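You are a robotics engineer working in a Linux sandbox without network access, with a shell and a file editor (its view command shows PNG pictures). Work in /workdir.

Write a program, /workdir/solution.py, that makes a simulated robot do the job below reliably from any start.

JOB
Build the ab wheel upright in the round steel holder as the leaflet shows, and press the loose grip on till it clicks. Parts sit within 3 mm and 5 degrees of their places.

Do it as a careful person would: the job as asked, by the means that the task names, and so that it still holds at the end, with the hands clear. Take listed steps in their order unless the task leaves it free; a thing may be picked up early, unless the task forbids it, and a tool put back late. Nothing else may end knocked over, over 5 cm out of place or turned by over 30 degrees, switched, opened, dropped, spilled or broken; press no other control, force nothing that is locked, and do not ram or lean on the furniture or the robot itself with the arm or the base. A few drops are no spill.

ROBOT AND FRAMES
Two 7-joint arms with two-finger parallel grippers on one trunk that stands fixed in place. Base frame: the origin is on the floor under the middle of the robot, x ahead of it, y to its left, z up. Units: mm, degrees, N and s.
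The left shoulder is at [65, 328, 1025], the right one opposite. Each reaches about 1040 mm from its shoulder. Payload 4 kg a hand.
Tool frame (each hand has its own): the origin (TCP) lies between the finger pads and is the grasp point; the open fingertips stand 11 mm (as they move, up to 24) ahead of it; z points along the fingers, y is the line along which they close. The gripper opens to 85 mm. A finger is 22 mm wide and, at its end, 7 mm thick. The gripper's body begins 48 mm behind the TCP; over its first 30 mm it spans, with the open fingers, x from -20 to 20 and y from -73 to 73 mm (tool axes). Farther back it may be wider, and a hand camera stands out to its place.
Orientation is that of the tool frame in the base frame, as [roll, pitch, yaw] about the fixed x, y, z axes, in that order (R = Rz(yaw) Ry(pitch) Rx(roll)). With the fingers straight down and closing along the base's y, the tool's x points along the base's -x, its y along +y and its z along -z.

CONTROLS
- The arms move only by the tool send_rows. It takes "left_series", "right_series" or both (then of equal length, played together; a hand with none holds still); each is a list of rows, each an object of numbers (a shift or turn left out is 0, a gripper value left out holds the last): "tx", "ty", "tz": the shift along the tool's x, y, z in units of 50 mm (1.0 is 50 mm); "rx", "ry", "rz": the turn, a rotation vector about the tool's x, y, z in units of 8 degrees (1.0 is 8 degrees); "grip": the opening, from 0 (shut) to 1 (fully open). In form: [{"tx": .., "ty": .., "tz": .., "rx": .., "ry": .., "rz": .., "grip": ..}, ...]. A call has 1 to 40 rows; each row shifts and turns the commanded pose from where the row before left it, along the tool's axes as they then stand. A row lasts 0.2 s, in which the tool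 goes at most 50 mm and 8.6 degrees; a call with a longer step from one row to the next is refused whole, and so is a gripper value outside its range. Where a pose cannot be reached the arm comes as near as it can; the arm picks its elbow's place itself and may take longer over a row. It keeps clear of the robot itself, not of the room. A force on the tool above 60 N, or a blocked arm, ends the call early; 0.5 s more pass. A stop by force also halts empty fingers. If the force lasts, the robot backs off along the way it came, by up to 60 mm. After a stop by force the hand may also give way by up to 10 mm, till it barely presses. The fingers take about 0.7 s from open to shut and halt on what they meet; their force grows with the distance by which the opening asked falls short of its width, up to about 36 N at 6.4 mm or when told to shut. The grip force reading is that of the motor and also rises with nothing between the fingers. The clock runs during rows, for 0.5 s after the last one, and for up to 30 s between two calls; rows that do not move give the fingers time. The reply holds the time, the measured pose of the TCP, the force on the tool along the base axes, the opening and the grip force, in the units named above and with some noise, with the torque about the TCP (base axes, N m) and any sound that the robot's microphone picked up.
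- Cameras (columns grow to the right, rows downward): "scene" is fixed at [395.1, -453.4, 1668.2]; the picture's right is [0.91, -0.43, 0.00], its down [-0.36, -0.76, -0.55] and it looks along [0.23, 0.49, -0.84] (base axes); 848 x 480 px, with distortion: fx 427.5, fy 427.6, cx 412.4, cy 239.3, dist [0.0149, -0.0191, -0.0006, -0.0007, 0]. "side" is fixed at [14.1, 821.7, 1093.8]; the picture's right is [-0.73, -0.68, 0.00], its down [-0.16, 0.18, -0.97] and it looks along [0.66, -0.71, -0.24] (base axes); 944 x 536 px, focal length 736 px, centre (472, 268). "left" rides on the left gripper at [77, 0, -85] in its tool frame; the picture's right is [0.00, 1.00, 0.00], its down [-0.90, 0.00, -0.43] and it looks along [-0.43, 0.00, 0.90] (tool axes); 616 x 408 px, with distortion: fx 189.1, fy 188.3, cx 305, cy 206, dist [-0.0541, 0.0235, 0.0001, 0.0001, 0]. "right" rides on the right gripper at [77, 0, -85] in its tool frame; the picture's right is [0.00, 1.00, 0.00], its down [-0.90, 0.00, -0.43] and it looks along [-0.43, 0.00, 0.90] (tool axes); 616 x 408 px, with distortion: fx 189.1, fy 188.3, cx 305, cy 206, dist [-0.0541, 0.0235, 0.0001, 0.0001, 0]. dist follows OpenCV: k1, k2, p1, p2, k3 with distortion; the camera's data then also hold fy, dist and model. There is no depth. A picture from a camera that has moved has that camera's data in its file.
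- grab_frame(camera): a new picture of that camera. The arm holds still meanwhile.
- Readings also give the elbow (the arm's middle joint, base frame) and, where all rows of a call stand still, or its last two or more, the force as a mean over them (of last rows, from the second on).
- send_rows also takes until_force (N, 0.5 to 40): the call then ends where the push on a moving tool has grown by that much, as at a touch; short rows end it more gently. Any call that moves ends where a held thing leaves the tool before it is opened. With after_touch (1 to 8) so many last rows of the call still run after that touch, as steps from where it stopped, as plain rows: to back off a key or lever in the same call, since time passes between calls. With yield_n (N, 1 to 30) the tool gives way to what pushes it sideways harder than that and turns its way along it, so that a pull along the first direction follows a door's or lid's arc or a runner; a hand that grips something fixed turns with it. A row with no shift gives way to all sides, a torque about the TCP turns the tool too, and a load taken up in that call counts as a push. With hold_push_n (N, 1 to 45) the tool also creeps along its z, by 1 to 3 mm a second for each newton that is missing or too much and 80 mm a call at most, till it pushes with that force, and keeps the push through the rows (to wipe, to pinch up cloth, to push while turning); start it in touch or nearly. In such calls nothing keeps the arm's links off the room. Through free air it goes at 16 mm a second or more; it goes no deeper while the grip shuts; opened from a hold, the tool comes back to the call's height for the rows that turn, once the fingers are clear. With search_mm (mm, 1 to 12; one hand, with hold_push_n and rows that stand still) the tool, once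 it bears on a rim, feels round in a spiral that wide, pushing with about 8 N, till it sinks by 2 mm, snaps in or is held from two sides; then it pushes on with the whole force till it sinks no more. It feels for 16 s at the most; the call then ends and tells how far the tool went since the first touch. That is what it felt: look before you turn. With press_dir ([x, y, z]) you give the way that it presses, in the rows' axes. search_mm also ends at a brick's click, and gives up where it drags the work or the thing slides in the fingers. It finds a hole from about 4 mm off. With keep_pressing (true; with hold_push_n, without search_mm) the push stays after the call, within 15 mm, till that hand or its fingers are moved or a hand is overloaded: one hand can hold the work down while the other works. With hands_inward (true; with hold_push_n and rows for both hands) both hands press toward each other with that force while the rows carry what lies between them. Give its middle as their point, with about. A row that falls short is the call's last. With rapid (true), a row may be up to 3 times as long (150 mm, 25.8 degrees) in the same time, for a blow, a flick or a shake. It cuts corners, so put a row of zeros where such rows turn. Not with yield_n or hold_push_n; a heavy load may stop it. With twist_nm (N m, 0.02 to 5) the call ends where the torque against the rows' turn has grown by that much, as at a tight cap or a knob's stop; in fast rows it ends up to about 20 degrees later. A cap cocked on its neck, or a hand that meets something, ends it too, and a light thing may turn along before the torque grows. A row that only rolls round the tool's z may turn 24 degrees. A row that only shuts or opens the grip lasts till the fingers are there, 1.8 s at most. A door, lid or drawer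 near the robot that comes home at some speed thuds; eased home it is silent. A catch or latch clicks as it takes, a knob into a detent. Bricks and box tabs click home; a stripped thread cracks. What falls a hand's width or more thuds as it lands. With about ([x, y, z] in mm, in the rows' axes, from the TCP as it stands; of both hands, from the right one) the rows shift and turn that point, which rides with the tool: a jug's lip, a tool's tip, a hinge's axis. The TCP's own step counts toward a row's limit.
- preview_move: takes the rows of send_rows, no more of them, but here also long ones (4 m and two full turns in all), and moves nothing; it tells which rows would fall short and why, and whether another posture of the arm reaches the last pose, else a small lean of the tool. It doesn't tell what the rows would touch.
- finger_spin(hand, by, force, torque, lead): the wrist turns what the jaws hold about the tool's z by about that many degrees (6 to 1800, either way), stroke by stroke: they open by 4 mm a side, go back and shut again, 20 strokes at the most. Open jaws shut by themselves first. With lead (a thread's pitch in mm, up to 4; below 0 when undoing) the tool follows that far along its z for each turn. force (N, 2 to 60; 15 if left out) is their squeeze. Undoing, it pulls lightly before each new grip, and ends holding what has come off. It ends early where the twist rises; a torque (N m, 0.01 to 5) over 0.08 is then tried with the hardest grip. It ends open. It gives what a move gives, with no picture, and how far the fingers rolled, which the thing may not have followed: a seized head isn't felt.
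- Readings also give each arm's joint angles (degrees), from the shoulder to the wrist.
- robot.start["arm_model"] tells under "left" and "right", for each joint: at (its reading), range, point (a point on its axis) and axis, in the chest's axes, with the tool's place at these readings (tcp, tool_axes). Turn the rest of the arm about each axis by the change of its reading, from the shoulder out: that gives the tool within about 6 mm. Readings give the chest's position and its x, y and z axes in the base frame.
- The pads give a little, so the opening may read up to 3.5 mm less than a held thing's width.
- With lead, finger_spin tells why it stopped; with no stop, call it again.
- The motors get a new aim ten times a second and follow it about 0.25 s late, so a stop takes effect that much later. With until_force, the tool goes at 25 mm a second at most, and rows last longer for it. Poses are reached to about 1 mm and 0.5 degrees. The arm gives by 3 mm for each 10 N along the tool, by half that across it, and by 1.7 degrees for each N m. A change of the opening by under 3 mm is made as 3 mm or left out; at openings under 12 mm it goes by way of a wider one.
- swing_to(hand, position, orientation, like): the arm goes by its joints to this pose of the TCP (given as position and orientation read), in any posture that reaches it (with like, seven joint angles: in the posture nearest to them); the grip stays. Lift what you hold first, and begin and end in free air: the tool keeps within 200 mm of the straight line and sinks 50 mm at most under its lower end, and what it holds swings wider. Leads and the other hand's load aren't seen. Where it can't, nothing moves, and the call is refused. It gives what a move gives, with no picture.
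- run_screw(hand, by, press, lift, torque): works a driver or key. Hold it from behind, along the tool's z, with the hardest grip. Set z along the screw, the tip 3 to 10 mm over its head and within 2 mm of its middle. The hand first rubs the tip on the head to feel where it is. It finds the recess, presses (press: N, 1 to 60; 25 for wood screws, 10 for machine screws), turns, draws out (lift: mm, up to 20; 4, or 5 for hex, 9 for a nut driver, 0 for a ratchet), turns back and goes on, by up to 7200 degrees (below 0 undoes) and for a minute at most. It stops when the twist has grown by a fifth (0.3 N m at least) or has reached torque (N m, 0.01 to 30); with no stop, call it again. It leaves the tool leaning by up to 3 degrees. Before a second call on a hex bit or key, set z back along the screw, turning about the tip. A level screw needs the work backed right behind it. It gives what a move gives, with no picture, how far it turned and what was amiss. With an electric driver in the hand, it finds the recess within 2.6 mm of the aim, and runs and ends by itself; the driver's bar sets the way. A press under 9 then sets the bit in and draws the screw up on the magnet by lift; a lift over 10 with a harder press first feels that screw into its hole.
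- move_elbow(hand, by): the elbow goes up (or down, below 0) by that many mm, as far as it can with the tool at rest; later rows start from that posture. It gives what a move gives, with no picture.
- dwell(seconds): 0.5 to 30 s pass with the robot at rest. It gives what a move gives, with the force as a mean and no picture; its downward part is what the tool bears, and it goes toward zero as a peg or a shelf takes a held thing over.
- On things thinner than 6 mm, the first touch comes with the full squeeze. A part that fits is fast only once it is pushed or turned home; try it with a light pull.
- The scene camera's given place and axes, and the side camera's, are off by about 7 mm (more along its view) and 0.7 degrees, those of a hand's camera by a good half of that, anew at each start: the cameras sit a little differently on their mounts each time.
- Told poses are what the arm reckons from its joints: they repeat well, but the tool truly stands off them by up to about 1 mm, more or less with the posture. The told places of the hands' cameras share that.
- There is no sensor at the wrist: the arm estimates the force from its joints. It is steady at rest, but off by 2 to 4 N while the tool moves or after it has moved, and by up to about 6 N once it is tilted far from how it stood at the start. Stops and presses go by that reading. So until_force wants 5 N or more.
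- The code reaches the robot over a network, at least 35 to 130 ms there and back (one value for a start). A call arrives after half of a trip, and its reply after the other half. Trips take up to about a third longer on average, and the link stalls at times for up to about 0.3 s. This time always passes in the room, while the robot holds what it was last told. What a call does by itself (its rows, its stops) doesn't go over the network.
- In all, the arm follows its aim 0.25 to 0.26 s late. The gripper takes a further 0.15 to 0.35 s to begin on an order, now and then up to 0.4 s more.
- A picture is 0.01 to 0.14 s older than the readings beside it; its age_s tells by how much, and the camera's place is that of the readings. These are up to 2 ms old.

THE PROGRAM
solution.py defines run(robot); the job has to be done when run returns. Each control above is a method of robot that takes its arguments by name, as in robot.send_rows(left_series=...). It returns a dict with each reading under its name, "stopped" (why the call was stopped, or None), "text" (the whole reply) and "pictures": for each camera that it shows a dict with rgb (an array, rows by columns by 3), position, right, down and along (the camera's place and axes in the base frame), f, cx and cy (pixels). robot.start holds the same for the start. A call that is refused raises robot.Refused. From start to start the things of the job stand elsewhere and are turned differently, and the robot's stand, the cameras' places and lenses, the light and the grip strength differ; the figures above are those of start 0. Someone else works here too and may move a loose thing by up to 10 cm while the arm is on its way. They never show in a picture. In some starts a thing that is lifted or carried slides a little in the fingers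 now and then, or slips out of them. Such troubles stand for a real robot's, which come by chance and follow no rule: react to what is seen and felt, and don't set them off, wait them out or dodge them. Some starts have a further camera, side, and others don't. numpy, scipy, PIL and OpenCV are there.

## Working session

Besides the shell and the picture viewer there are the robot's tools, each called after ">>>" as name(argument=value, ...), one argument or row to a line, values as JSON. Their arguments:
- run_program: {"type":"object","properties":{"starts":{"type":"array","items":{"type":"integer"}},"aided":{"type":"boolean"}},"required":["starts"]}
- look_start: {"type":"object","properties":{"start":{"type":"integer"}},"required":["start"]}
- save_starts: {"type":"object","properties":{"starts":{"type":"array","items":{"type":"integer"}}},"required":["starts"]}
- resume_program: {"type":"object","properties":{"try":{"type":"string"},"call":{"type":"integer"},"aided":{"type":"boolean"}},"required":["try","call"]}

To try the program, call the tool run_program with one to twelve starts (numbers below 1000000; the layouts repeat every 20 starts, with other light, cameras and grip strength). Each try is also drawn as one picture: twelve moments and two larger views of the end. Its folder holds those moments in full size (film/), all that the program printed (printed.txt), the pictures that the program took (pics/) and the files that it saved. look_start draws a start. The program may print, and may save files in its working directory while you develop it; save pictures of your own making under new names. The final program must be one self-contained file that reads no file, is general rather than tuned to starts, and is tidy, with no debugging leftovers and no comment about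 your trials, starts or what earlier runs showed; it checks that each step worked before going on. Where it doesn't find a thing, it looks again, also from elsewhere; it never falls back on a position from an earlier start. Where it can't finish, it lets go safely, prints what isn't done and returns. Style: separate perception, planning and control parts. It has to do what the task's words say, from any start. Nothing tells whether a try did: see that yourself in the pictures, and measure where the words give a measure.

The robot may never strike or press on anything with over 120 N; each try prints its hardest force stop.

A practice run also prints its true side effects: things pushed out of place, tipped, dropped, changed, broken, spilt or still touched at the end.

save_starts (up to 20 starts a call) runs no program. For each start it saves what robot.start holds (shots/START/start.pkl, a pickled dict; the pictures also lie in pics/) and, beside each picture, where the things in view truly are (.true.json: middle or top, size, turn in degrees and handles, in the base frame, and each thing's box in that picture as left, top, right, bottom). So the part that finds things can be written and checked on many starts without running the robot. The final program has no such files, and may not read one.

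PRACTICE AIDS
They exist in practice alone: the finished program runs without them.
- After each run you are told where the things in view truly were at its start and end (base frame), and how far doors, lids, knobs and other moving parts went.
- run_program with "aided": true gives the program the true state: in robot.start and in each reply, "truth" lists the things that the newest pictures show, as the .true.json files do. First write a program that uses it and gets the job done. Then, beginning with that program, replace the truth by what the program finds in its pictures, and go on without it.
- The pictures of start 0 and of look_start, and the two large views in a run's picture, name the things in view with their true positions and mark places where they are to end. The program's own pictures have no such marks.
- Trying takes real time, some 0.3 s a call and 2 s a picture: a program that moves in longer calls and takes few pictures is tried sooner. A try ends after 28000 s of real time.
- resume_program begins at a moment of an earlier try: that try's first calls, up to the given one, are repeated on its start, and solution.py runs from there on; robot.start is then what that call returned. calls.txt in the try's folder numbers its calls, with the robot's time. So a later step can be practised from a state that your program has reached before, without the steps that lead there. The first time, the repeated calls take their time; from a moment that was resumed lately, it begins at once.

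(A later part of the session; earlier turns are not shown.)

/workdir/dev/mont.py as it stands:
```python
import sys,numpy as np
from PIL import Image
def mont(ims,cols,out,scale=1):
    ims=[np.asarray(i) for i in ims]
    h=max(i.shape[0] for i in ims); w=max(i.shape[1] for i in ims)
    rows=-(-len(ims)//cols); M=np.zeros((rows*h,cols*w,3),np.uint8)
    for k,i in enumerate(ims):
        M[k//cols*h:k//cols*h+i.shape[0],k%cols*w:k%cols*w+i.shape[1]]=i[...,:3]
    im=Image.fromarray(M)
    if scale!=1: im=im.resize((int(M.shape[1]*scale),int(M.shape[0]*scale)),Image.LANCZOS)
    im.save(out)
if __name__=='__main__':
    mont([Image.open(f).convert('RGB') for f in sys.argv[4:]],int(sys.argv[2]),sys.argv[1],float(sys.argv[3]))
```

```bash
cd /workdir; cat src/4_control.py
```

```text
# ==================================================================================================
# Control
# ==================================================================================================

ROW_MM, ROW_DEGREES, ROWS_A_CALL = 50.0, 8.0, 40
ATTEMPTS = 7            # at each part
PRESSES = (15, 25, 38)  # the pushes tried on the loose grip, N


class Setback(Exception):
    """A step did not work out. The part can be tried again after a new look at the table."""


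class Impasse(Exception):
    """The job can't go on."""


class Link:
    """The robot, its latest readings, and what its microphone has heard."""

    def __init__(self, robot):
        self.robot = robot
        self.readings = robot.start
        self.heard = ""

    def call(self, control, **arguments):
        self.readings = getattr(self.robot, control)(**arguments)
        self.heard += f" {self.readings.get('heard') or ''}"
        return self.readings["stopped"]


class Hand:
    """One arm with its gripper and camera."""

    def __init__(self, link, name):
        self.link, self.name = link, name
        self.side = 1 if name == "left" else -1
        self.camera = Camera()
        self.aim = self.pose    # the commanded pose, from which rows count
        self.held = None        # the part in the fingers, in the tool frame
        self.other = None

    @property
    def pose(self):
        angles = self.link.readings[f"{self.name}_orientation"]
        return Frame(self.link.readings[f"{self.name}_position"],
                     Rotation.from_euler("xyz", angles, degrees=True).as_matrix())

    @property
    def width(self):
        return float(np.clip(self.link.readings[f"{self.name}_width"], 0, FULL_OPENING))

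    @property
    def load(self):
        """The part in the fingers, in the base frame."""
        return Thing(self.held.kind, self.pose @ self.held.frame)

    @property
    def body(self):
        return body_of(self.width, self.held)

    def solids(self, with_camera=True):
        return [solid.placed(self.pose) for solid in hand_solids(self.width, with_camera)]

    def look(self):
        picture = self.link.robot.grab_frame(camera=self.name)["pictures"][self.name]
        if self.camera.place is None:
            self.camera.place = self.pose.inverse() @ picture["position"]
        hands = self.solids(with_camera=False) + self.other.solids()
        return View(picture, self.camera, self.pose, [solid.grown(1.5) for solid in hands])

    def rows(self, way, step, degrees):
        poses = [self.aim, *steps_along(self.aim, way, step, degrees)]
        values = [(*(a.inverse() @ b.p) / ROW_MM, *a.turn_to(b) / ROW_DEGREES)
                  for a, b in zip(poses, poses[1:])]
        return [dict(zip(("tx", "ty", "tz", "rx", "ry", "rz"), map(float, v))) for v in values]

    def send(self, rows, **options):
        """Plays rows and tells why they were stopped, if they were. Notices a part that is lost."""
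        stopped = None
        while rows and not stopped:
            stopped = self.link.call("send_rows", **{f"{self.name}_series": rows[:ROWS_A_CALL]},
                                     **options)
            rows = rows[ROWS_A_CALL:]
        if stopped:
            self.aim = self.pose
        if self.held and self.width < HOLDS[self.held.kind].width - 5:
            self.held, self.aim = None, self.pose
            raise Setback("it slipped out of the fingers")
        return stopped

    def can_follow(self, way):
        rows = self.rows(way, 1000, 90)
        reply = self.link.robot.preview_move(**{f"{self.name}_series": rows})
        return "every row is in reach" in reply["text"]

    def move(self, *way, step=35.0, **options):
        """Goes through the poses; False if it was stopped or fell short."""
        if self.send(self.rows(way, step, ROW_DEGREES * 0.9), **options):
            return False
        distance, angle = self.pose.apart(way[-1])
        self.aim = way[-1] if distance < 3.5 and angle < 2 else self.pose
        return distance < 12 and angle < 4

    def shift(self, by, **options):
        return self.move(self.aim.shifted(by), **options)

    def centre(self, point, target):
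        """Brings a point of the tool onto a target, against the stiction of the joints."""
        for _ in range(3):
            miss = target - self.pose @ point
            if np.linalg.norm(miss[:2]) < 0.5 and abs(miss[2]) < 1:
                break
            self.shift(miss)

    def swing(self, pose):
        """Goes to a pose by the joints, with the elbow up; False if it can't."""
        angles = Rotation.from_matrix(pose.axes).as_euler("xyz", degrees=True)
        try:
            stopped = self.link.call("swing_to", hand=self.name, position=pose.p.tolist(),
                                     orientation=angles.tolist(), like=easy_posture(self.side, pose))
        except self.link.robot.Refused:
            return False
        self.aim = self.pose if stopped else pose
        return not stopped

    def open(self, opening):
        self.held = None
        if abs(self.width - opening) > 2:
            self.send([{"grip": min(opening / FULL_OPENING, 1.0)}])

    def shut(self):
        self.send([{"grip": 0.0}])

    def press_down(self, force):
        """Pushes straight down till the tool bears this force."""
        self.send([{}] * 10, hold_push_n=force, press_dir=(-UP @ self.aim.axes).tolist())
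        self.aim = self.pose


class Job:
    """The steps of the job. One hand works and the other watches; they swap as the parts lie."""

    def __init__(self, robot):
        self.link = Link(robot)
        self.hands = left, right = Hand(self.link, "left"), Hand(self.link, "right")
        left.other, right.other = right, left
        self.scene = Scene()
        self.worker = left
        self.disagreement = None    # how far the watching hand sees the stack off the working one
        self.taken_from = None      # where the part in the fingers lay
        self.blocked = []           # the headings at which the present part could not be taken

    @property
    def watcher(self):
        return self.worker.other

    # --- getting about

    def obstacles(self, hand, but=None):
        return self.scene.obstacles(but) + hand.other.solids()

    def try_ways(self, hand, choices):
        obstacles = self.obstacles(hand)
        for choice in choices:
            for way in islice(routes(hand.aim, choice[0], hand.body, obstacles), 2):
                if hand.can_follow([*way, *choice[1:]]):
                    if not hand.move(*way, way[-1]):
                        raise Setback("the arm was stopped on its way")
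                    return choice
        return None

    def travel(self, hand, choices):
        """Goes to the first pose of the first choice whose later poses are in reach from there."""
        choices = list(islice(choices, 8))
        choice = self.try_ways(hand, choices)
        if choice is None and choices:
            high = self.scene.table + (480 if hand.held else 400)
            if hand.shift(UP * max(high - hand.aim.p[2], 0)):
                if any(hand.swing(first.at_height(high)) for first, *_ in choices[:3]):
                    choice = self.try_ways(hand, choices)
        if choice is None:
            raise Setback("the arm finds no way there")
        return choice

    def go_to_look(self, hand, poses):
        """Takes the camera to the first of the poses that is free and in reach."""
        hand.open(FULL_OPENING)
        obstacles = self.obstacles(hand)
        self.travel(hand, ([p] for p in poses if clearance(hand.body, p, obstacles) > 20))

    # --- looking

    def survey(self):
        """Finds the holder and the parts still to be put on, from more places while any is missing."""
        scene, views = self.scene, []
        self.disagreement = None
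        for poses in zip(*(survey_poses(scene, hand.side) for hand in self.hands)):
            for hand, pose in zip(self.hands, poses):
                with suppress(Setback):
                    self.go_to_look(hand, [pose, pose.shifted(UP * 60)])
            views += [hand.look() for hand in self.hands]
            wanted = list(scene.to_do) + [HOLDER] * (len(scene.stack) < 2)
            built, found = scene.stack * (HOLDER not in wanted), []
            for kind in (WHEEL, HOLDER, AXLE, GRIP, SPACER, COLLAR):
                if kind in wanted:
                    seen = detect(kind, views, scene.floor(kind), solids_of(built + found))
                    found += seen[:wanted.count(kind)]
            scene.stack = built or [thing for thing in found if thing.kind is HOLDER]
            scene.loose = [thing for thing in found if thing.kind is not HOLDER]
            if len(found) == len(wanted):
                break
        if not scene.stack:
            raise Impasse("the holder is not to be seen")
        return views

    def prepare(self):
        """Finds everything, and measures how each camera sits on its hand."""
        scene = self.scene
        for hand in self.hands:
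            hand.swing(survey_poses(scene, hand.side)[0])
        views = self.survey()
        flat = [Thing(thing.kind, Frame(thing.frame.p).at_height(scene.floor(thing.kind)))
                for thing in scene.things if thing.kind not in (AXLE, GRIP)]
        for hand in self.hands:
            wheel = max(flat, key=lambda t: (t.kind is WHEEL, hand.side * t.frame.p[1]))
            for poses in calibration_poses(wheel.middle, hand.side):
                with suppress(Setback):
                    self.go_to_look(hand, poses)
                    views.append(hand.look())
            self.go_to_look(hand, survey_poses(scene, hand.side))
        scene.table = calibrate([hand.camera for hand in self.hands], views, flat, scene.table)
        self.survey()

    def stack_offset(self, view, others=()):
        """How far a picture shows the stack off where it is thought to be; None if not at all."""
        landmark = self.scene.landmark
        hiding = solids_of(self.scene.things, but=landmark) + list(others)
        seen = fit_pose(landmark, [view], (10, 10, 1.5, 0.3, 0.3, 0.1), hiding)
        if seen.support < CLEAR:
            seen = find_again(landmark, view, landmark.frame.p[2], others)
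        return None if seen is None else (seen.middle - landmark.middle) * (1, 1, 0)

    def sight_stack(self, top):
        """Both hands look at the stack. Gives their pictures, brought to agree; None if it's amiss."""
        scene = self.scene
        self.go_to_look(self.watcher, watching_poses(scene, self.watcher.side))
        self.go_to_look(self.worker, inspection_poses(scene, self.worker.side, top))
        own, watched = self.worker.look(), self.watcher.look()
        offset = self.stack_offset(own)
        if offset is None:
            return None
        scene.shift_stack(offset)
        if scene.landmark.kind is WHEEL:
            scene.landmark.frame = turned_to_spokes(own, scene.landmark)
        self.disagreement = self.stack_offset(watched)
        if self.disagreement is None:
            return [own]
        watched.frame = watched.frame.shifted(-self.disagreement)
        return [own, watched]

    def resight(self, part):
        """Measures a part anew with the working hand, and its neighbours too; gives how far it moved."""
        scene, view, before = self.scene, self.worker.look(), part.middle
        for thing in sorted(scene.loose, key=lambda t: t is not part):
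            if np.linalg.norm(thing.middle - before) > 220:
                continue
            others = solids_of(scene.things, but=thing)
            seen = find_again(thing, view, scene.floor(thing.kind), others)
            if seen:
                thing.frame = turned_to_spokes(view, seen) if thing.kind is WHEEL else seen.frame
            elif thing is part:
                raise Setback("it is no longer where it was")
        return np.linalg.norm(part.middle - before)

    def sight_load(self):
        """Measures how the part sits in the fingers, and follows the stack if that has moved."""
        scene, hand = self.scene, self.worker
        views = [hand.look()]
        if self.disagreement is not None:
            watched = self.watcher.look()
            watched.frame = watched.frame.shifted(-self.disagreement)
            drift = self.stack_offset(watched, hand.load.solids)
            if drift is not None and np.linalg.norm(drift) > 2.5:
                scene.shift_stack(drift)
            views.append(watched)
        seen = fit_held(hand.load, views, hand.pose.axes, solids_of(scene.things))
        if seen.support < 0.45:
            raise Setback("it doesn't sit in the fingers as it should")
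        hand.held.frame = hand.pose.inverse() @ seen.frame

    # --- handling a part

    def take(self, part):
        """Closes the working hand on a part, after a look from above and one between the fingers."""
        scene, hand = self.scene, self.worker
        moved = np.inf
        for _ in range(5):
            hand.open(hold_for(part).opening)
            obstacles = self.obstacles(hand, but=part)
            _, grasp = self.travel(hand, grasps(scene, part, hand.side, obstacles, self.blocked))
            if moved < 12:
                break
            moved = self.resight(part)
        else:
            raise Setback("it doesn't stay in one place")

        if not hand.move(grasp, step=5, until_force=8):
            self.blocked.append(heading_of(grasp))
            raise Setback("the fingers met something")
        hand.centre(np.zeros(3), grasp.p)
        seen = fit_pose(part, [hand.look()], (4, 4, 1, 0.3, 0.3, 0.3), solids_of(scene.things, part))
        if seen.in_view and (seen.support < 0.4 or np.linalg.norm(seen.middle - part.middle) > 5):
            raise Setback("it is not between the fingers")
        hand.shut()
        hold = hold_for(part)
        if not -4 < hand.width - hold.width < 2.5:
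            self.blocked.append(heading_of(grasp))
            raise Setback("the fingers did not close on it")
        scene.loose.remove(part)
        self.taken_from = hand.pose
        hand.held = Thing(part.kind, hand.pose.inverse() @ grasp @ hold.tool.inverse())

    def lift(self):
        """Draws the part off its peg and takes it up as high as it has to go."""
        hand = self.worker
        clear = hand.aim.shifted(UP * 25)
        if not hand.move(clear, step=8):
            raise Setback("it doesn't come up")

    def bring_over_axis(self):
        """Holds the part upright over the axis, by how it is seen to sit in the fingers."""
        scene, hand = self.scene, self.worker
        self.travel(hand, placings(scene, hand.held, hand.side))
        for _ in range(4):
            self.sight_load()
            load = hand.load.frame
            goal = over_axis(scene, hand.held, bearing(load.pointed(UP).axes[:, 0]))
            distance, angle = hand.pose.apart(goal)
            if distance > 5 or angle > 3:
                self.travel(hand, [[goal]])
            else:
                hand.move(hand.aim @ hand.pose.inverse() @ goal)
                hand.centre(hand.held.frame.p, scene.on_axis(scene.top + GAP).p)
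                return
        raise Setback("it doesn't come to rest over the axis")

    def thread(self):
        """Gets the part's foot past the top of the stack, feeling round the axis if it bears on it."""
        scene, hand = self.scene, self.worker
        over = scene.on_axis(scene.top + GAP).p
        for offset in (np.zeros(3), *(2.5 * level(h) for h in (0, 180, 90, 270)),
                       *(4.5 * level(h) for h in (45, 225, 135, 315))):
            hand.centre(hand.held.frame.p, over + offset)
            hand.shift(-UP * (GAP + 14), step=2, until_force=6)
            if hand.load.frame.p[2] < scene.top - 9:
                return
            hand.shift(UP * (over[2] - hand.load.frame.p[2]), step=5)
        raise Setback("it doesn't go on")

    def lower(self):
        """Slides the part down to its seat, or as near to it as the hand can follow."""
        scene, hand = self.scene, self.worker
        rest = {AXLE: -4, GRIP: -1}.get(hand.held.kind, 1.5)
        drop = hand.load.frame.p[2] - scene.seat - rest
        drop = free_drop(body_of(hand.width), hand.pose, drop, solids_of(scene.stack))
        hand.shift(-UP * drop, step=4, until_force=8)

    def press_home(self):
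        """Pushes the loose grip down, ever more firmly, till it clicks."""
        for force in PRESSES:
            if self.clicked():
                return
            self.worker.press_down(force)

    def clicked(self):
        return "snap" in self.link.heard or "click" in self.link.heard

    def let_go(self):
        """Opens the fingers and draws them back the way they point."""
        hand = self.worker
        hand.open(HOLDS[hand.held.kind].opening)
        hand.shift(-70 * hand.aim.z, step=15)

    def put_back(self):
        """Sets the part in the fingers down where it was taken from."""
        hand = self.worker
        if hand.load.frame.p[2] < self.scene.top + GAP:
            hand.shift(UP * (self.scene.top + GAP - hand.load.frame.p[2]), step=10)
        self.travel(hand, [[self.taken_from.shifted(UP * 50), self.taken_from]])
        hand.move(self.taken_from, step=3, until_force=6)
        hand.open(HOLDS[hand.held.kind].opening)

    def free_hand(self):
        """After a setback: leaves the working hand empty and up in the clear."""
        hand = self.worker
        if hand.held:
            with suppress(Setback):
                self.put_back()
        if not hand.held:
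            hand.open(max(hand.width + 10, 20) if hand.width < 70 else hand.width)
            hand.shift(-30 * hand.aim.z + UP * 40, step=12, until_force=15)

    # --- the job

    def seated(self, kind):
        """Whether the next part is seen on its seat; if so, it joins the stack."""
        scene = self.scene
        part = Thing(kind, scene.on_axis(scene.seat))
        scene.stack.append(part)
        views = self.sight_stack(scene.top)
        if views:
            seen = fit_pose(part, views, (0.7, 0.7, 6, 0.5, 0.5, 0.1), solids_of(scene.things, part))
            if seen.support > 0.55 and abs(seen.frame.p[2] - part.frame.p[2]) < 3:
                return True
        scene.stack.pop()
        return False

    def add(self, kind):
        """One attempt at the next part."""
        scene = self.scene
        parts = [thing for thing in scene.loose if thing.kind is kind]
        if not parts:
            raise Setback("it is not to be seen")
        part = max(parts, key=lambda thing: self.worker.side * thing.middle[1])
        worker = self.hands[0 if part.middle[1] > scene.landmark.middle[1] else 1]
        if worker is not self.worker or self.disagreement is None:
            self.worker = worker
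            if not self.sight_stack(scene.top):
                raise Setback("the stack is not to be seen")
        self.take(part)
        self.lift()
        self.bring_over_axis()
        self.thread()
        self.link.heard = ""
        self.lower()
        if kind is GRIP:
            self.press_home()
        self.let_go()

    def build(self):
        self.prepare()
        for kind in ORDER:
            self.blocked = []
            for _ in range(ATTEMPTS):
                try:
                    self.add(kind)
                except Setback as setback:
                    print(f"{kind.name}: {setback}")
                    self.free_hand()
                if self.seated(kind):
                    print(f"{kind.name}: in its place")
                    break
                self.survey()
            else:
                raise Impasse(f"the {kind.name} could not be put on")


def run(robot):
    job = Job(robot)
    try:
        job.build()
        print("The ab wheel is built.")
    except (Setback, Impasse) as trouble:
        left = ", ".join(kind.name for kind in job.scene.to_do)
        print(f"Not finished, as {trouble}. Still to be put on: {left}.")
```

```bash
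cd /workdir; cat dev/hook.py; cat dev/util.py
```

```text
# ---- development hook
import pickle as _pickle, time as _time, traceback as _tb
np.set_printoptions(precision=1, suppress=True, linewidth=200)
_LOG = []
import builtins as _b
_TEXT = []
def _d(*a): _TEXT.append(' '.join(str(x) for x in a))
def print(*a):
    _d('>>>', *a)
    if 'in its place' not in str(a[0]): _b.print(*a)
_NAMES = {'spoked wheel': WHEEL, 'steel axle holder': HOLDER, 'ab wheel axle': AXLE, 'loose foam grip': GRIP, 'spacer': SPACER, 'collar': COLLAR}
_STATE = dict(tag='', truth=[], job=None, real={})
class _Proxy:
    def __init__(s, r):
        s._r = r; s.start = r.start; s.Refused = r.Refused; s.last = r.start
    def __getattr__(s, n):
        f = getattr(s._r, n)
        def g(**kw):
            t0 = _time.time()
            try:
                out = f(**kw)
            except s.Refused as e:
                _d('      REFUSED', n, e); raise
            k = _STATE['real'].setdefault(n, [0, 0]); k[0] += 1; k[1] += _time.time() - t0
            if n == 'grab_frame':
                c = kw['camera']; j = _STATE['job']
                pic = dict(out['pictures'][c]); pic['rgb'] = None
                _STATE['truth'] = out.get('truth') or []
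                _LOG.append(dict(tag=_STATE['tag'], cam=c, pic=pic, png=cv2.imencode('.png', np.ascontiguousarray(out['pictures'][c]['rgb']))[1].tobytes(),
                                 r={k: v for k, v in s.last.items() if k not in ('pictures', 'arm_model', 'truth')}, truth=out.get('truth'),
                                 mount={h.name: (h.camera.mount.p, h.camera.mount.axes, h.camera.place, h.camera.bloom) for h in j.hands}, table=j.scene.table,
                                 stack=[(t.kind.name, t.frame.p, t.frame.axes) for t in j.scene.stack], loose=[(t.kind.name, t.frame.p, t.frame.axes) for t in j.scene.loose],
                                 held=[(h.name, h.held.kind.name, h.held.frame.p, h.held.frame.axes) for h in j.hands if h.held], dis=j.disagreement))
            elif n == 'preview_move':
                if 'every row' not in out['text']: _d('      preview:', out['text'][:150].replace('\n', ' '))
            else:
                s.last = out
                h = kw.get('hand') or ('left' if 'left_series' in kw else 'right')
                if out['stopped'] or out.get('heard'):
                    _d(f"      t={out['t']} {h} {out[h+'_position']} F={out[h+'_contact_force']} w={out[h+'_width']} stop={str(out['stopped'])[:110]} heard={out.get('heard')}")
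            return out
        return g
def _err(t):
    c = [x for x in _STATE['truth'] if _NAMES.get(x['name']) is t.kind]
    if not c: return ''
    x = min(c, key=lambda x: np.linalg.norm(t.middle - x['centre']))
    return f" err={t.middle - x['centre']} tilt={x['tilt']}"
def _show(t):
    return f"{t.kind.name} {t.middle} tilt={angle_between(t.frame.z, UP):.1f}" + (f" sup={t.support:.2f}" if hasattr(t, 'support') else '') + _err(t)
def _wrap(cls, name, after=None, quiet=False):
    f = getattr(cls, name)
    def g(self, *a, **k):
        old = _STATE['tag']; _STATE['tag'] = name + ':' + str(len(self.scene.stack))
        try:
            out = f(self, *a, **k)
        finally:
            _STATE['tag'] = old
        h = self.worker
        msg = after(self, a, out) if after else ''
        _d(f"  [{self.link.readings['t']:.0f} #{len(_LOG)}] {name} {h.name[0]} {msg}")
        return out
    setattr(cls, name, g)
def _pose(j):
    h = j.worker; return f"tcp={h.pose.p} hd={heading_of(h.pose):.0f} w={h.width:.1f} F={j.link.readings[h.name+'_contact_force']}" + (f" foot={h.load.frame.p}" if h.held else '')
_init = Job.__init__
def _init2(self, robot):
    _init(self, robot); _STATE['job'] = self
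Job.__init__ = _init2
_wrap(Job, 'survey', lambda j, a, o: f"{len(o)} views\n" + '\n'.join('        ' + _show(t) for t in j.scene.things))
_wrap(Job, 'prepare', lambda j, a, o: f"table={j.scene.table:.1f} " + ' '.join(f"{h.camera.mount.p} {Frame().turn_to(h.camera.mount).round(2).tolist()} b={h.camera.bloom:.2f}" for h in j.hands))
_wrap(Job, 'sight_stack', lambda j, a, o: f"{o and len(o)} {_show(j.scene.landmark)} dis={j.disagreement}")
_wrap(Job, 'resight', lambda j, a, o: f"moved={o:.1f} {_show(a[0])}")
for _n in ('take', 'bring_over_axis', 'thread', 'lower', 'press_home', 'put_back', 'free_hand'):
    _wrap(Job, _n, lambda j, a, o: _pose(j))
_wrap(Job, 'sight_load', lambda j, a, o: f"foot-axis={j.worker.load.frame.p - j.scene.on_axis(j.scene.top).p}")
_wrap(Job, 'seated', lambda j, a, o: str(o))
_fit_held = fit_held
def fit_held(guess, views, *a):
    s = _fit_held(guess, views, *a)
    _d('        held', _show(s), 'shift', s.middle - guess.middle, f"turn={guess.frame.apart(s.frame)[1]:.1f}")
    return s
_fit_pose = fit_pose
def fit_pose(guess, views, spread, *a, **k):
    s = _fit_pose(guess, views, spread, *a, **k)
    if tuple(spread)[:3] in ((0.7, 0.7, 6), (4, 4, 1), (10, 10, 1.5)):
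        _d('        fit', tuple(spread)[:3], _show(s), 'shift', s.middle - guess.middle, '' if s.in_view else 'NOT IN VIEW')
    return s
_run = run
def run(robot):
    t0 = _time.time()
    try:
        _run(_Proxy(robot))
    except Exception:
        print(_tb.format_exc())
    _pickle.dump(_LOG, open('log.pkl', 'wb'))
    _d('real', round(_time.time() - t0), {k: (v[0], round(v[1])) for k, v in _STATE['real'].items()})
    open('debug.txt', 'w').write('\n'.join(_TEXT) + '\n')
import sys,json,glob,pickle,time
sys.path.insert(0,'/workdir/dev')
from mont import mont
exec(''.join(open(f).read() for f in sorted(glob.glob('/workdir/src/[1-4]_*.py'))))
np.set_printoptions(precision=2,suppress=True,linewidth=200)
NAMES={'spoked wheel':WHEEL,'steel axle holder':HOLDER,'ab wheel axle':AXLE,'loose foam grip':GRIP,'spacer':SPACER,'collar':COLLAR}
def tool_of(r,h): return Frame(r[h+'_position'],Rotation.from_euler('xyz',r[h+'_orientation'],degrees=True).as_matrix())
def load(run): return pickle.load(open(glob.glob(f'/workdir/runs/{run}_*/log.pkl')[0],'rb'))
def view_of(e,camera=None):
    r=e['r']; h=e['cam']
    way=[x.placed(tool_of(r,g)).grown(1.5) for g in ('left','right') for x in hand_solids(r[g+'_width'],g!=h)]
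    v=View(e['pic'],camera or camera_of(e),tool_of(r,h),way); v.rgb=e['pic']['rgb']; return v
def camera_of(e,cam=None):
    m=e['mount'][cam or e['cam']]
    place=m[2] if len(m)>2 and m[2] is not None else tool_of(e['r'],cam or e['cam']).inverse()@e['pic']['position']
    return Camera(place,Frame(m[0],m[1]),m[3] if len(m)>2 else 0.3)
def crop(v,things,half=60,zoom=5,at=None,others=(),reach=2.0):
    c=v.project((things[0].middle if at is None else np.array(at,float))[None])[0]
    M=np.float32([[zoom,0,(half-c[0])*zoom],[0,zoom,(half-c[1])*zoom]])
    rgb=getattr(v,'rgb',None)
    if rgb is None: rgb=np.clip(v.image,0,255).astype(np.uint8)
    im=cv2.warpAffine(np.ascontiguousarray(rgb[...,:3]),M,(2*half*zoom,)*2,flags=cv2.INTER_CUBIC)
    for t in things:
        m=match_edges(v,t,reach,others)
        if m is None: continue
        for p,q,k in zip(v.project(t.frame@m.local),m.pixels,m.contrast):
            cv2.circle(im,tuple(np.round((M@[*p,1])*16).astype(int)),20,(0,255,0),-1,cv2.LINE_AA,4)
            cv2.circle(im,tuple(np.round((M@[*q,1])*16).astype(int)),16,(255,0,255) if k>8 else (255,255,0),-1,cv2.LINE_AA,4)
    return im
def load(run):
    L=pickle.load(open(glob.glob(f'/workdir/runs/{run}_*/log.pkl')[0],'rb'))
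    for e in L:
        if 'png' in e: e['pic']['rgb']=cv2.imdecode(np.frombuffer(e['png'],np.uint8),1)
    return L
KINDS={k.name:k for k in NAMES.values()}
def mount_of(e): return Frame(*e['mount'][e['cam']])
def things_of(e,key): return [Thing(KINDS[n],Frame(p,a)) for n,p,a in e[key]]
def true_things(e):
    out=[]
    for t in e['truth'] or []:
        k=NAMES.get(t['name'])
        if k and t['tilt']<3: out.append(Thing(k,Frame(np.array(t['centre'])-UP*k.height/2).at_height(t['foot_top_z'][0])))
    return out
```

```bash
cd /workdir; cat runs/009_start11/debug.txt | cut -c1-220 | head -90
```

```text
  [20 #2] survey l 2 views
        holder [444.7 -35.9 789.6] tilt=0.2 sup=1.00 err=[-2.3 -1.9 -1.4] tilt=0
        wheel [ 374.9 -266.7  776. ] tilt=0.0 sup=1.00 err=[-2.1 -0.7 -1. ] tilt=0
        wheel [374.9 193.2 777.8] tilt=0.0 sup=1.00 err=[-2.1 -1.8  0.8] tilt=0
        axle [499.8 233.  786.1] tilt=90.0 sup=1.00 err=[-2.2 -1.  -2.9] tilt=90
        loose grip [ 328.9 -401.2  813.9] tilt=0.2 sup=1.00 err=[-2.1  0.8 -0.1] tilt=0
        spacer [331.8 327.2 770.7] tilt=0.0 sup=1.00 err=[-3.2 -1.8 -0.3] tilt=0
        collar [412.  329.7 771.4] tilt=0.0 sup=1.00 err=[-3.  -1.3  0.4] tilt=0
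        collar [ 408.  -403.7  770.7] tilt=0.0 sup=1.00 err=[-3.   0.3 -0.3] tilt=0
  [65 #12] survey l 2 views
        holder [447.3 -32.7 789.7] tilt=0.1 sup=1.00 err=[ 0.3  1.3 -1.3] tilt=0
        wheel [ 377.8 -265.9  776.5] tilt=0.0 sup=1.00 err=[ 0.8  0.1 -0.5] tilt=0
        wheel [376.9 195.2 776.2] tilt=0.0 sup=1.00 err=[-0.1  0.2 -0.8] tilt=0
        axle [501.5 234.1 785.5] tilt=90.0 sup=1.00 err=[-0.5  0.1 -3.5] tilt=90
        loose grip [ 331.7 -401.9  813.4] tilt=0.1 sup=1.00 err=[ 0.7  0.1 -0.6] tilt=0
        spacer [335.1 329.  769.7] tilt=0.0 sup=1.00 err=[ 0.1  0.  -1.3] tilt=0
        collar [415.  331.2 770.5] tilt=0.0 sup=1.00 err=[ 0.   0.2 -0.5] tilt=0
        collar [ 411.7 -404.1  770.5] tilt=0.0 sup=1.00 err=[ 0.7 -0.1 -0.5] tilt=0
  [65 #12] prepare l table=759.3 [-1.8  0.7  2. ] [0.42, 0.07, 0.42] b=0.29 [-0.3 -2.8 -3.8] [0.06, -0.07, -0.22] b=0.35
        fit (10, 10, 1.5) holder [447.1 -33.9 790.9] tilt=0.1 sup=1.00 err=[ 0.1  0.1 -0.1] tilt=0 shift [-0.2 -1.2  1.2] 
        fit (10, 10, 1.5) holder [447.7 -33.4 789.6] tilt=0.1 sup=1.00 err=[ 0.7  0.6 -1.4] tilt=0 shift [ 0.7  0.5 -0.1] 
  [80 #14] sight_stack l 2 holder [447.1 -33.9 789.7] tilt=0.1 sup=1.00 err=[ 0.1  0.1 -1.3] tilt=0 dis=[ 0.7  0.5 -0. ]
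  [85 #15] resight l moved=3.1 axle [501.3 236.5 787.4] tilt=90.0 sup=1.00 err=[-0.7  2.5 -1.6] tilt=90
        fit (4, 4, 1) axle [501.3 232.3 791.4] tilt=89.9 sup=0.92 err=[-0.7 -1.7  2.4] tilt=90 shift [ 0.  -4.1  4. ] 
>>> axle: it is not between the fingers
  [98 #16] free_hand l tcp=[501.9 222.5 867.3] hd=-90 w=50.4 F=[1.6, -1.5, -4.3]
        fit (10, 10, 1.5) holder [447.4 -34.3 789.8] tilt=0.1 sup=1.00 err=[ 0.4 -0.3 -1.2] tilt=0 shift [ 0.4 -0.3  0.1] 
        fit (10, 10, 1.5) holder [447.8 -32.7 789.3] tilt=0.2 sup=1.00 err=[ 0.8  1.3 -1.7] tilt=0 shift [ 0.4  1.6 -0.4] 
  [104 #18] sight_stack l 2 holder [447.4 -34.3 789.7] tilt=0.1 sup=1.00 err=[ 0.4 -0.3 -1.3] tilt=0 dis=[ 0.4  1.6 -0. ]
        fit (0.7, 0.7, 6) axle [447.7 -34.  903.1] tilt=0.2 sup=0.00 err=[ -54.3 -268.   114.1] tilt=90 shift [0.2 0.3 8.3] 
  [104 #18] seated l False
  [111 #20] survey l 2 views
        holder [447.5 -32.9 789.7] tilt=0.1 sup=1.00 err=[ 0.5  1.1 -1.3] tilt=0
        wheel [ 378.  -266.1  776.4] tilt=0.0 sup=1.00 err=[ 1.  -0.1 -0.6] tilt=0
        wheel [376.8 195.3 776.5] tilt=0.0 sup=1.00 err=[-0.2  0.3 -0.5] tilt=0
        axle [501.6 233.9 785.4] tilt=90.0 sup=1.00 err=[-0.4 -0.1 -3.6] tilt=90
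        loose grip [ 331.9 -402.   813.4] tilt=0.1 sup=0.99 err=[ 0.9 -0.  -0.6] tilt=0
        spacer [335.  329.1 769.6] tilt=0.0 sup=1.00 err=[ 0.   0.1 -1.4] tilt=0
        collar [414.8 331.  770.4] tilt=0.0 sup=1.00 err=[-0.2  0.  -0.6] tilt=0
        collar [ 411.8 -404.1  770.2] tilt=0.0 sup=1.00 err=[ 0.8 -0.1 -0.8] tilt=0
        fit (10, 10, 1.5) holder [447.3 -34.1 791. ] tilt=0.0 sup=1.00 err=[ 0.3 -0.1  0. ] tilt=0 shift [-0.2 -1.1  1.3] 
        fit (10, 10, 1.5) holder [447.2 -33.  789.8] tilt=0.1 sup=1.00 err=[ 0.2  1.  -1.2] tilt=0 shift [-0.1  1.1  0.1] 
  [124 #22] sight_stack l 2 holder [447.3 -34.1 789.7] tilt=0.1 sup=1.00 err=[ 0.3 -0.1 -1.3] tilt=0 dis=[-0.1  1.1  0. ]
  [130 #23] resight l moved=3.4 axle [501.5 236.5 787.7] tilt=90.0 sup=1.00 err=[-0.5  2.5 -1.3] tilt=90
        fit (4, 4, 1) axle [501.3 232.3 791.4] tilt=89.9 sup=0.94 err=[-0.7 -1.7  2.4] tilt=90 shift [-0.2 -4.2  3.7] 
>>> axle: it is not between the fingers
  [142 #24] free_hand l tcp=[501.4 221.9 867.6] hd=-90 w=50.4 F=[0.6, -0.5, -4.0]
        fit (10, 10, 1.5) holder [447.1 -34.4 789.9] tilt=0.1 sup=1.00 err=[ 0.1 -0.4 -1.1] tilt=0 shift [-0.2 -0.4  0.2] 
        fit (10, 10, 1.5) holder [447.5 -32.6 789.3] tilt=0.2 sup=1.00 err=[ 0.5  1.4 -1.7] tilt=0 shift [ 0.4  1.9 -0.4] 
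  [149 #26] sight_stack l 2 holder [447.1 -34.4 789.7] tilt=0.1 sup=1.00 err=[ 0.1 -0.4 -1.3] tilt=0 dis=[ 0.4  1.9 -0. ]
        fit (0.7, 0.7, 6) axle [447.4 -34.  901. ] tilt=0.1 sup=0.00 err=[ -54.6 -268.   112. ] tilt=90 shift [0.3 0.5 6.2] 
  [149 #26] seated l False
  [156 #28] survey l 2 views
        holder [447.3 -32.4 789.8] tilt=0.1 sup=1.00 err=[ 0.3  1.6 -1.2] tilt=0
        wheel [ 377.7 -265.7  776.6] tilt=0.0 sup=1.00 err=[ 0.7  0.3 -0.4] tilt=0
        wheel [376.7 195.2 776.5] tilt=0.0 sup=1.00 err=[-0.3  0.2 -0.5] tilt=0
        axle [501.3 234.  785.3] tilt=90.0 sup=1.00 err=[-0.7  0.  -3.7] tilt=90
        loose grip [ 331.6 -401.6  813.3] tilt=0.1 sup=1.00 err=[ 0.6  0.4 -0.7] tilt=0
        spacer [334.8 329.2 769.5] tilt=0.0 sup=1.00 err=[-0.2  0.2 -1.5] tilt=0
        collar [414.8 330.9 770.8] tilt=0.0 sup=1.00 err=[-0.2 -0.1 -0.2] tilt=0
        collar [ 411.7 -403.8  770.2] tilt=0.0 sup=1.00 err=[ 0.7  0.2 -0.8] tilt=0
        fit (10, 10, 1.5) holder [447.3 -34.3 791. ] tilt=0.0 sup=0.99 err=[ 0.3 -0.3 -0. ] tilt=0 shift [ 0.  -1.9  1.2] 
        fit (10, 10, 1.5) holder [447.5 -33.1 789.5] tilt=0.1 sup=1.00 err=[ 0.5  0.9 -1.5] tilt=0 shift [ 0.2  1.2 -0.3] 
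  [168 #30] sight_stack l 2 holder [447.3 -34.3 789.8] tilt=0.1 sup=1.00 err=[ 0.3 -0.3 -1.2] tilt=0 dis=[ 0.2  1.2 -0. ]
  [173 #31] resight l moved=3.1 axle [501.4 236.3 787.4] tilt=90.0 sup=1.00 err=[-0.6  2.3 -1.6] tilt=90
        fit (4, 4, 1) axle [501.3 232.4 791.3] tilt=89.9 sup=0.95 err=[-0.7 -1.6  2.3] tilt=90 shift [-0.1 -3.9  3.8] 
>>> axle: it is not between the fingers
  [185 #32] free_hand l tcp=[502.  221.8 868. ] hd=-90 w=49.7 F=[1.6, -1.5, -2.9]
        fit (10, 10, 1.5) holder [447.3 -34.3 790.1] tilt=0.1 sup=1.00 err=[ 0.3 -0.3 -0.9] tilt=0 shift [-0.  -0.   0.3] 
        fit (10, 10, 1.5) holder [447.5 -32.9 789.5] tilt=0.2 sup=1.00 err=[ 0.5  1.1 -1.5] tilt=0 shift [ 0.2  1.4 -0.3] 
  [192 #34] sight_stack l 2 holder [447.3 -34.3 789.8] tilt=0.1 sup=1.00 err=[ 0.3 -0.3 -1.2] tilt=0 dis=[ 0.2  1.4 -0. ]
        fit (0.7, 0.7, 6) axle [447.2 -34.3 893.4] tilt=0.0 sup=0.00 err=[ -54.8 -268.3  104.4] tilt=90 shift [-0.1  0.1 -1.3] 
  [192 #34] seated l False
  [199 #36] survey l 2 views
        holder [447.4 -32.3 789.7] tilt=0.1 sup=1.00 err=[ 0.4  1.7 -1.3] tilt=0
        wheel [ 378.  -265.9  776.4] tilt=0.0 sup=1.00 err=[ 1.   0.1 -0.6] tilt=0
        wheel [376.8 195.3 776.2] tilt=0.0 sup=1.00 err=[-0.2  0.3 -0.8] tilt=0
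        axle [501.4 234.1 785.5] tilt=90.0 sup=0.99 err=[-0.6  0.1 -3.5] tilt=90
        loose grip [ 331.9 -402.   813.4] tilt=0.2 sup=1.00 err=[ 0.9  0.  -0.6] tilt=0
        spacer [335.  329.1 769.7] tilt=0.0 sup=1.00 err=[ 0.   0.1 -1.3] tilt=0
        collar [414.9 331.2 770.4] tilt=0.0 sup=1.00 err=[-0.1  0.2 -0.6] tilt=0
        collar [ 412.1 -404.   770.4] tilt=0.0 sup=1.00 err=[ 1.1 -0.  -0.6] tilt=0
        fit (10, 10, 1.5) holder [447.4 -34.3 791. ] tilt=0.0 sup=1.00 err=[ 0.4 -0.3  0. ] tilt=0 shift [ 0.  -2.   1.3] 
        fit (10, 10, 1.5) holder [447.4 -33.4 789.7] tilt=0.2 sup=1.00 err=[ 0.4  0.6 -1.3] tilt=0 shift [ 0.   0.9 -0. ] 
  [212 #38] sight_stack l 2 holder [447.4 -34.3 789.7] tilt=0.1 sup=1.00 err=[ 0.4 -0.3 -1.3] tilt=0 dis=[ 0.   0.9 -0. ]
  [217 #39] resight l moved=2.8 axle [501.4 236.1 787.5] tilt=90.0 sup=0.99 err=[-0.6  2.1 -1.5] tilt=90
        fit (4, 4, 1) axle [501.1 232.3 791.4] tilt=89.9 sup=0.94 err=[-0.9 -1.7  2.4] tilt=90 shift [-0.3 -3.8  3.9] 
>>> axle: it is not between the fingers
  [229 #40] free_hand l tcp=[501.4 221.7 867.8] hd=-90 w=50.4 F=[0.2, -0.8, -3.3]
        fit (10, 10, 1.5) holder [447.2 -34.3 790. ] tilt=0.1 sup=1.00 err=[ 0.2 -0.3 -1. ] tilt=0 shift [-0.2  0.1  0.2] 
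```

```bash
cd /workdir; cat runs/009_start5/debug.txt | cut -c1-250 | head -90
```

```text
  [19 #2] survey l 2 views
        holder [430.2  27.7 792.9] tilt=0.1 sup=1.00 err=[-2.8 -2.3  1.9] tilt=0
        wheel [435.1 239.  780.4] tilt=0.1 sup=1.00 err=[-2.9  2.   3.4] tilt=0
        wheel [ 429.5 -225.3  776.1] tilt=0.0 sup=1.00 err=[ 1.5 -0.3 -0.9] tilt=0
        axle [564.9 274.1 786.2] tilt=90.0 sup=0.94 err=[ 0.9  3.1 -2.8] tilt=90
        loose grip [ 380.8 -359.8  809. ] tilt=0.2 sup=0.83 err=[ 1.8  0.2 -5. ] tilt=0
        spacer [398.2 376.7 771.1] tilt=0.0 sup=1.00 err=[-3.8  3.7  0.1] tilt=0
        collar [479.7 375.7 771.5] tilt=0.0 sup=1.00 err=[-2.3  4.7  0.5] tilt=0
        collar [ 460.5 -363.1  770.9] tilt=0.0 sup=1.00 err=[ 1.5  0.9 -0.1] tilt=0
  [62 #12] survey l 2 views
        holder [434.3  30.  790.3] tilt=0.1 sup=1.00 err=[ 1.3 -0.  -0.7] tilt=0
        wheel [439.2 237.9 776.3] tilt=0.0 sup=1.00 err=[ 1.2  0.9 -0.7] tilt=0
        wheel [ 428.3 -224.6  776.7] tilt=0.0 sup=1.00 err=[ 0.3  0.4 -0.3] tilt=0
        axle [566.7 271.9 785.5] tilt=90.0 sup=1.00 err=[ 2.7  0.9 -3.5] tilt=90
        loose grip [ 379.9 -359.3  813.7] tilt=0.0 sup=0.74 err=[ 0.9  0.7 -0.3] tilt=0
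        spacer [403.  373.5 769.8] tilt=0.0 sup=1.00 err=[ 1.   0.5 -1.2] tilt=0
        collar [483.  372.3 770.8] tilt=0.0 sup=1.00 err=[ 1.   1.3 -0.2] tilt=0
        collar [ 459.8 -363.5  770.9] tilt=0.0 sup=1.00 err=[ 0.8  0.5 -0.1] tilt=0
  [62 #12] prepare l table=759.5 [ 2.3 -0.9  9.1] [0.39, -0.11, 0.03] b=0.29 [ 0.1  1.8 -3.3] [0.08, -0.04, -0.04] b=0.32
        fit (10, 10, 1.5) holder [433.9  31.6 791.2] tilt=0.2 sup=1.00 err=[0.9 1.6 0.2] tilt=0 shift [-0.4  1.6  1. ] 
        fit (10, 10, 1.5) holder [433.9  31.2 790.2] tilt=0.1 sup=1.00 err=[ 0.9  1.2 -0.8] tilt=0 shift [-0.  -0.4 -0.1] 
  [76 #14] sight_stack l 2 holder [433.9  31.6 790.3] tilt=0.1 sup=1.00 err=[ 0.9  1.6 -0.7] tilt=0 dis=[-0.  -0.4 -0. ]
>>> axle: the arm finds no way there
  [82 #14] free_hand l tcp=[433.6 160.7 933.2] hd=-90 w=50.5 F=[-1.2, 1.6, -1.2]
        fit (10, 10, 1.5) holder [434.1  30.6 790.6] tilt=0.1 sup=1.00 err=[ 1.1  0.6 -0.4] tilt=0 shift [ 0.2 -1.   0.3] 
        fit (10, 10, 1.5) holder [433.8  31.2 789.9] tilt=0.1 sup=1.00 err=[ 0.8  1.2 -1.1] tilt=0 shift [-0.3  0.6 -0.3] 
  [87 #16] sight_stack l 2 holder [434.1  30.6 790.3] tilt=0.1 sup=1.00 err=[ 1.1  0.6 -0.7] tilt=0 dis=[-0.3  0.6 -0. ]
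        fit (0.7, 0.7, 6) axle [433.9  30.6 891.7] tilt=0.1 sup=0.00 err=[-130.1 -240.4  102.7] tilt=90 shift [-0.2  0.  -3.4] 
  [87 #16] seated l False
  [104 #20] survey l 4 views
        holder [433.7  30.6 790.4] tilt=0.0 sup=1.00 err=[ 0.7  0.6 -0.6] tilt=0
        wheel [439.  238.  776.5] tilt=0.0 sup=1.00 err=[ 1.   1.  -0.5] tilt=0
        wheel [ 428.4 -225.   776.8] tilt=0.0 sup=1.00 err=[ 0.4  0.  -0.2] tilt=0
        axle [564.7 272.6 785.3] tilt=90.0 sup=1.00 err=[ 0.7  1.6 -3.7] tilt=90
        loose grip [ 379.8 -359.3  813.9] tilt=0.1 sup=1.00 err=[ 0.8  0.7 -0.1] tilt=0
        spacer [402.9 373.4 770.1] tilt=0.0 sup=1.00 err=[ 0.9  0.4 -0.9] tilt=0
        collar [482.9 372.4 770.9] tilt=0.0 sup=1.00 err=[ 0.9  1.4 -0.1] tilt=0
        collar [ 459.9 -363.8  770.7] tilt=0.0 sup=1.00 err=[ 0.9  0.2 -0.3] tilt=0
        fit (10, 10, 1.5) holder [433.4  31.  791.2] tilt=0.1 sup=1.00 err=[0.4 1.  0.2] tilt=0 shift [-0.3  0.4  0.8] 
        fit (10, 10, 1.5) holder [434.   31.4 790.2] tilt=0.0 sup=1.00 err=[ 1.   1.4 -0.8] tilt=0 shift [ 0.6  0.4 -0.2] 
  [120 #22] sight_stack l 2 holder [433.4  31.  790.4] tilt=0.0 sup=1.00 err=[ 0.4  1.  -0.6] tilt=0 dis=[ 0.6  0.4 -0. ]
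>>> axle: the arm finds no way there
  [127 #22] free_hand l tcp=[433.5 160.9 932.9] hd=-90 w=50.5 F=[-0.6, 1.4, -1.0]
        fit (10, 10, 1.5) holder [434.1  30.6 790.7] tilt=0.1 sup=1.00 err=[ 1.1  0.6 -0.3] tilt=0 shift [ 0.7 -0.5  0.3] 
        fit (10, 10, 1.5) holder [434.   31.3 790.3] tilt=0.0 sup=1.00 err=[ 1.   1.3 -0.7] tilt=0 shift [-0.1  0.8 -0.1] 
  [132 #24] sight_stack l 2 holder [434.1  30.6 790.4] tilt=0.0 sup=1.00 err=[ 1.1  0.6 -0.6] tilt=0 dis=[-0.1  0.8 -0. ]
        fit (0.7, 0.7, 6) axle [434.   30.6 892.6] tilt=0.1 sup=0.00 err=[-130.  -240.4  103.6] tilt=90 shift [-0.1 -0.  -2.5] 
  [132 #24] seated l False
  [140 #26] survey l 2 views
        holder [434.   29.9 790.3] tilt=0.1 sup=1.00 err=[ 1.  -0.1 -0.7] tilt=0
        wheel [438.8 237.7 776.4] tilt=0.0 sup=1.00 err=[ 0.8  0.7 -0.6] tilt=0
        wheel [ 428.2 -225.1  776.7] tilt=0.0 sup=1.00 err=[ 0.2 -0.1 -0.3] tilt=0
        axle [566.  271.8 785.5] tilt=90.0 sup=1.00 err=[ 2.   0.8 -3.5] tilt=90
        loose grip [ 379.2 -360.7  809. ] tilt=0.2 sup=0.93 err=[ 0.2 -0.7 -5. ] tilt=0
        spacer [402.7 373.3 769.8] tilt=0.0 sup=1.00 err=[ 0.7  0.3 -1.2] tilt=0
        collar [482.7 372.4 770.6] tilt=0.0 sup=1.00 err=[ 0.7  1.4 -0.4] tilt=0
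        collar [ 459.7 -363.9  771. ] tilt=0.0 sup=1.00 err=[0.7 0.1 0. ] tilt=0
        fit (10, 10, 1.5) holder [433.7  31.2 791.2] tilt=0.2 sup=1.00 err=[0.7 1.2 0.2] tilt=0 shift [-0.3  1.3  0.9] 
        fit (10, 10, 1.5) holder [434.   31.5 790.4] tilt=0.0 sup=1.00 err=[ 1.   1.5 -0.6] tilt=0 shift [0.3 0.3 0. ] 
  [152 #28] sight_stack l 2 holder [433.7  31.2 790.3] tilt=0.1 sup=1.00 err=[ 0.7  1.2 -0.7] tilt=0 dis=[0.3 0.3 0. ]
>>> axle: the arm finds no way there
  [158 #28] free_hand l tcp=[433.7 161.4 932.7] hd=-90 w=50.0 F=[-0.7, 0.7, -1.1]
        fit (10, 10, 1.5) holder [434.3  30.8 790.5] tilt=0.1 sup=1.00 err=[ 1.3  0.8 -0.5] tilt=0 shift [ 0.6 -0.4  0.2] 
        fit (10, 10, 1.5) holder [434.1  31.4 790.1] tilt=0.1 sup=1.00 err=[ 1.1  1.4 -0.9] tilt=0 shift [-0.3  0.7 -0.3] 
  [164 #30] sight_stack l 2 holder [434.3  30.8 790.3] tilt=0.1 sup=1.00 err=[ 1.3  0.8 -0.7] tilt=0 dis=[-0.3  0.7 -0. ]
        fit (0.7, 0.7, 6) axle [434.3  30.8 893.6] tilt=0.0 sup=0.00 err=[-129.7 -240.2  104.6] tilt=90 shift [-0.1 -0.  -1.4] 
  [164 #30] seated l False
  [171 #32] survey l 2 views
        holder [434.2  29.7 790.3] tilt=0.1 sup=1.00 err=[ 1.2 -0.3 -0.7] tilt=0
        wheel [439.  237.7 776.5] tilt=0.0 sup=1.00 err=[ 1.   0.7 -0.5] tilt=0
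        wheel [ 428.4 -225.2  776.8] tilt=0.0 sup=1.00 err=[ 0.4 -0.2 -0.2] tilt=0
        axle [566.3 271.8 785.6] tilt=90.0 sup=1.00 err=[ 2.3  0.8 -3.4] tilt=90
        loose grip [ 380.  -359.9  813.8] tilt=0.0 sup=0.93 err=[ 1.   0.1 -0.2] tilt=0
        spacer [402.8 373.1 770. ] tilt=0.0 sup=1.00 err=[ 0.8  0.1 -1. ] tilt=0
        collar [483.  372.2 770.7] tilt=0.0 sup=1.00 err=[ 1.   1.2 -0.3] tilt=0
        collar [ 459.9 -363.9  770.8] tilt=0.0 sup=1.00 err=[ 0.9  0.1 -0.2] tilt=0
        fit (10, 10, 1.5) holder [433.6  31.1 791.6] tilt=0.2 sup=1.00 err=[0.6 1.1 0.6] tilt=0 shift [-0.6  1.4  1.3] 
        fit (10, 10, 1.5) holder [433.7  31.3 790.5] tilt=0.0 sup=1.00 err=[ 0.7  1.3 -0.5] tilt=0 shift [0.1 0.2 0.2] 
  [183 #34] sight_stack l 2 holder [433.6  31.1 790.3] tilt=0.1 sup=1.00 err=[ 0.6  1.1 -0.7] tilt=0 dis=[0.1 0.2 0. ]
>>> axle: the arm finds no way there
  [189 #34] free_hand l tcp=[434.2 161.  933. ] hd=-90 w=50.5 F=[0.1, 0.6, -1.1]
        fit (10, 10, 1.5) holder [434.2  30.6 790.6] tilt=0.1 sup=1.00 err=[ 1.2  0.6 -0.4] tilt=0 shift [ 0.6 -0.5  0.4] 
        fit (10, 10, 1.5) holder [434.2  31.4 790.1] tilt=0.1 sup=1.00 err=[ 1.2  1.4 -0.9] tilt=0 shift [-0.1  0.8 -0.2] 
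  [194 #36] sight_stack l 2 holder [434.2  30.6 790.3] tilt=0.1 sup=1.00 err=[ 1.2  0.6 -0.7] tilt=0 dis=[-0.1  0.8 -0. ]
        fit (0.7, 0.7, 6) axle [434.1  30.4 893.7] tilt=0.1 sup=0.00 err=[-129.9 -240.6  104.7] tilt=90 shift [-0.1 -0.3 -1.4] 
  [194 #36] seated l False
  [202 #38] survey l 2 views
        holder [434.2  29.7 790.4] tilt=0.1 sup=1.00 err=[ 1.2 -0.3 -0.6] tilt=0
        wheel [439.  237.7 776.5] tilt=0.0 sup=1.00 err=[ 1.   0.7 -0.5] tilt=0
        wheel [ 428.3 -225.   776.7] tilt=0.0 sup=1.00 err=[ 0.3  0.  -0.3] tilt=0
```

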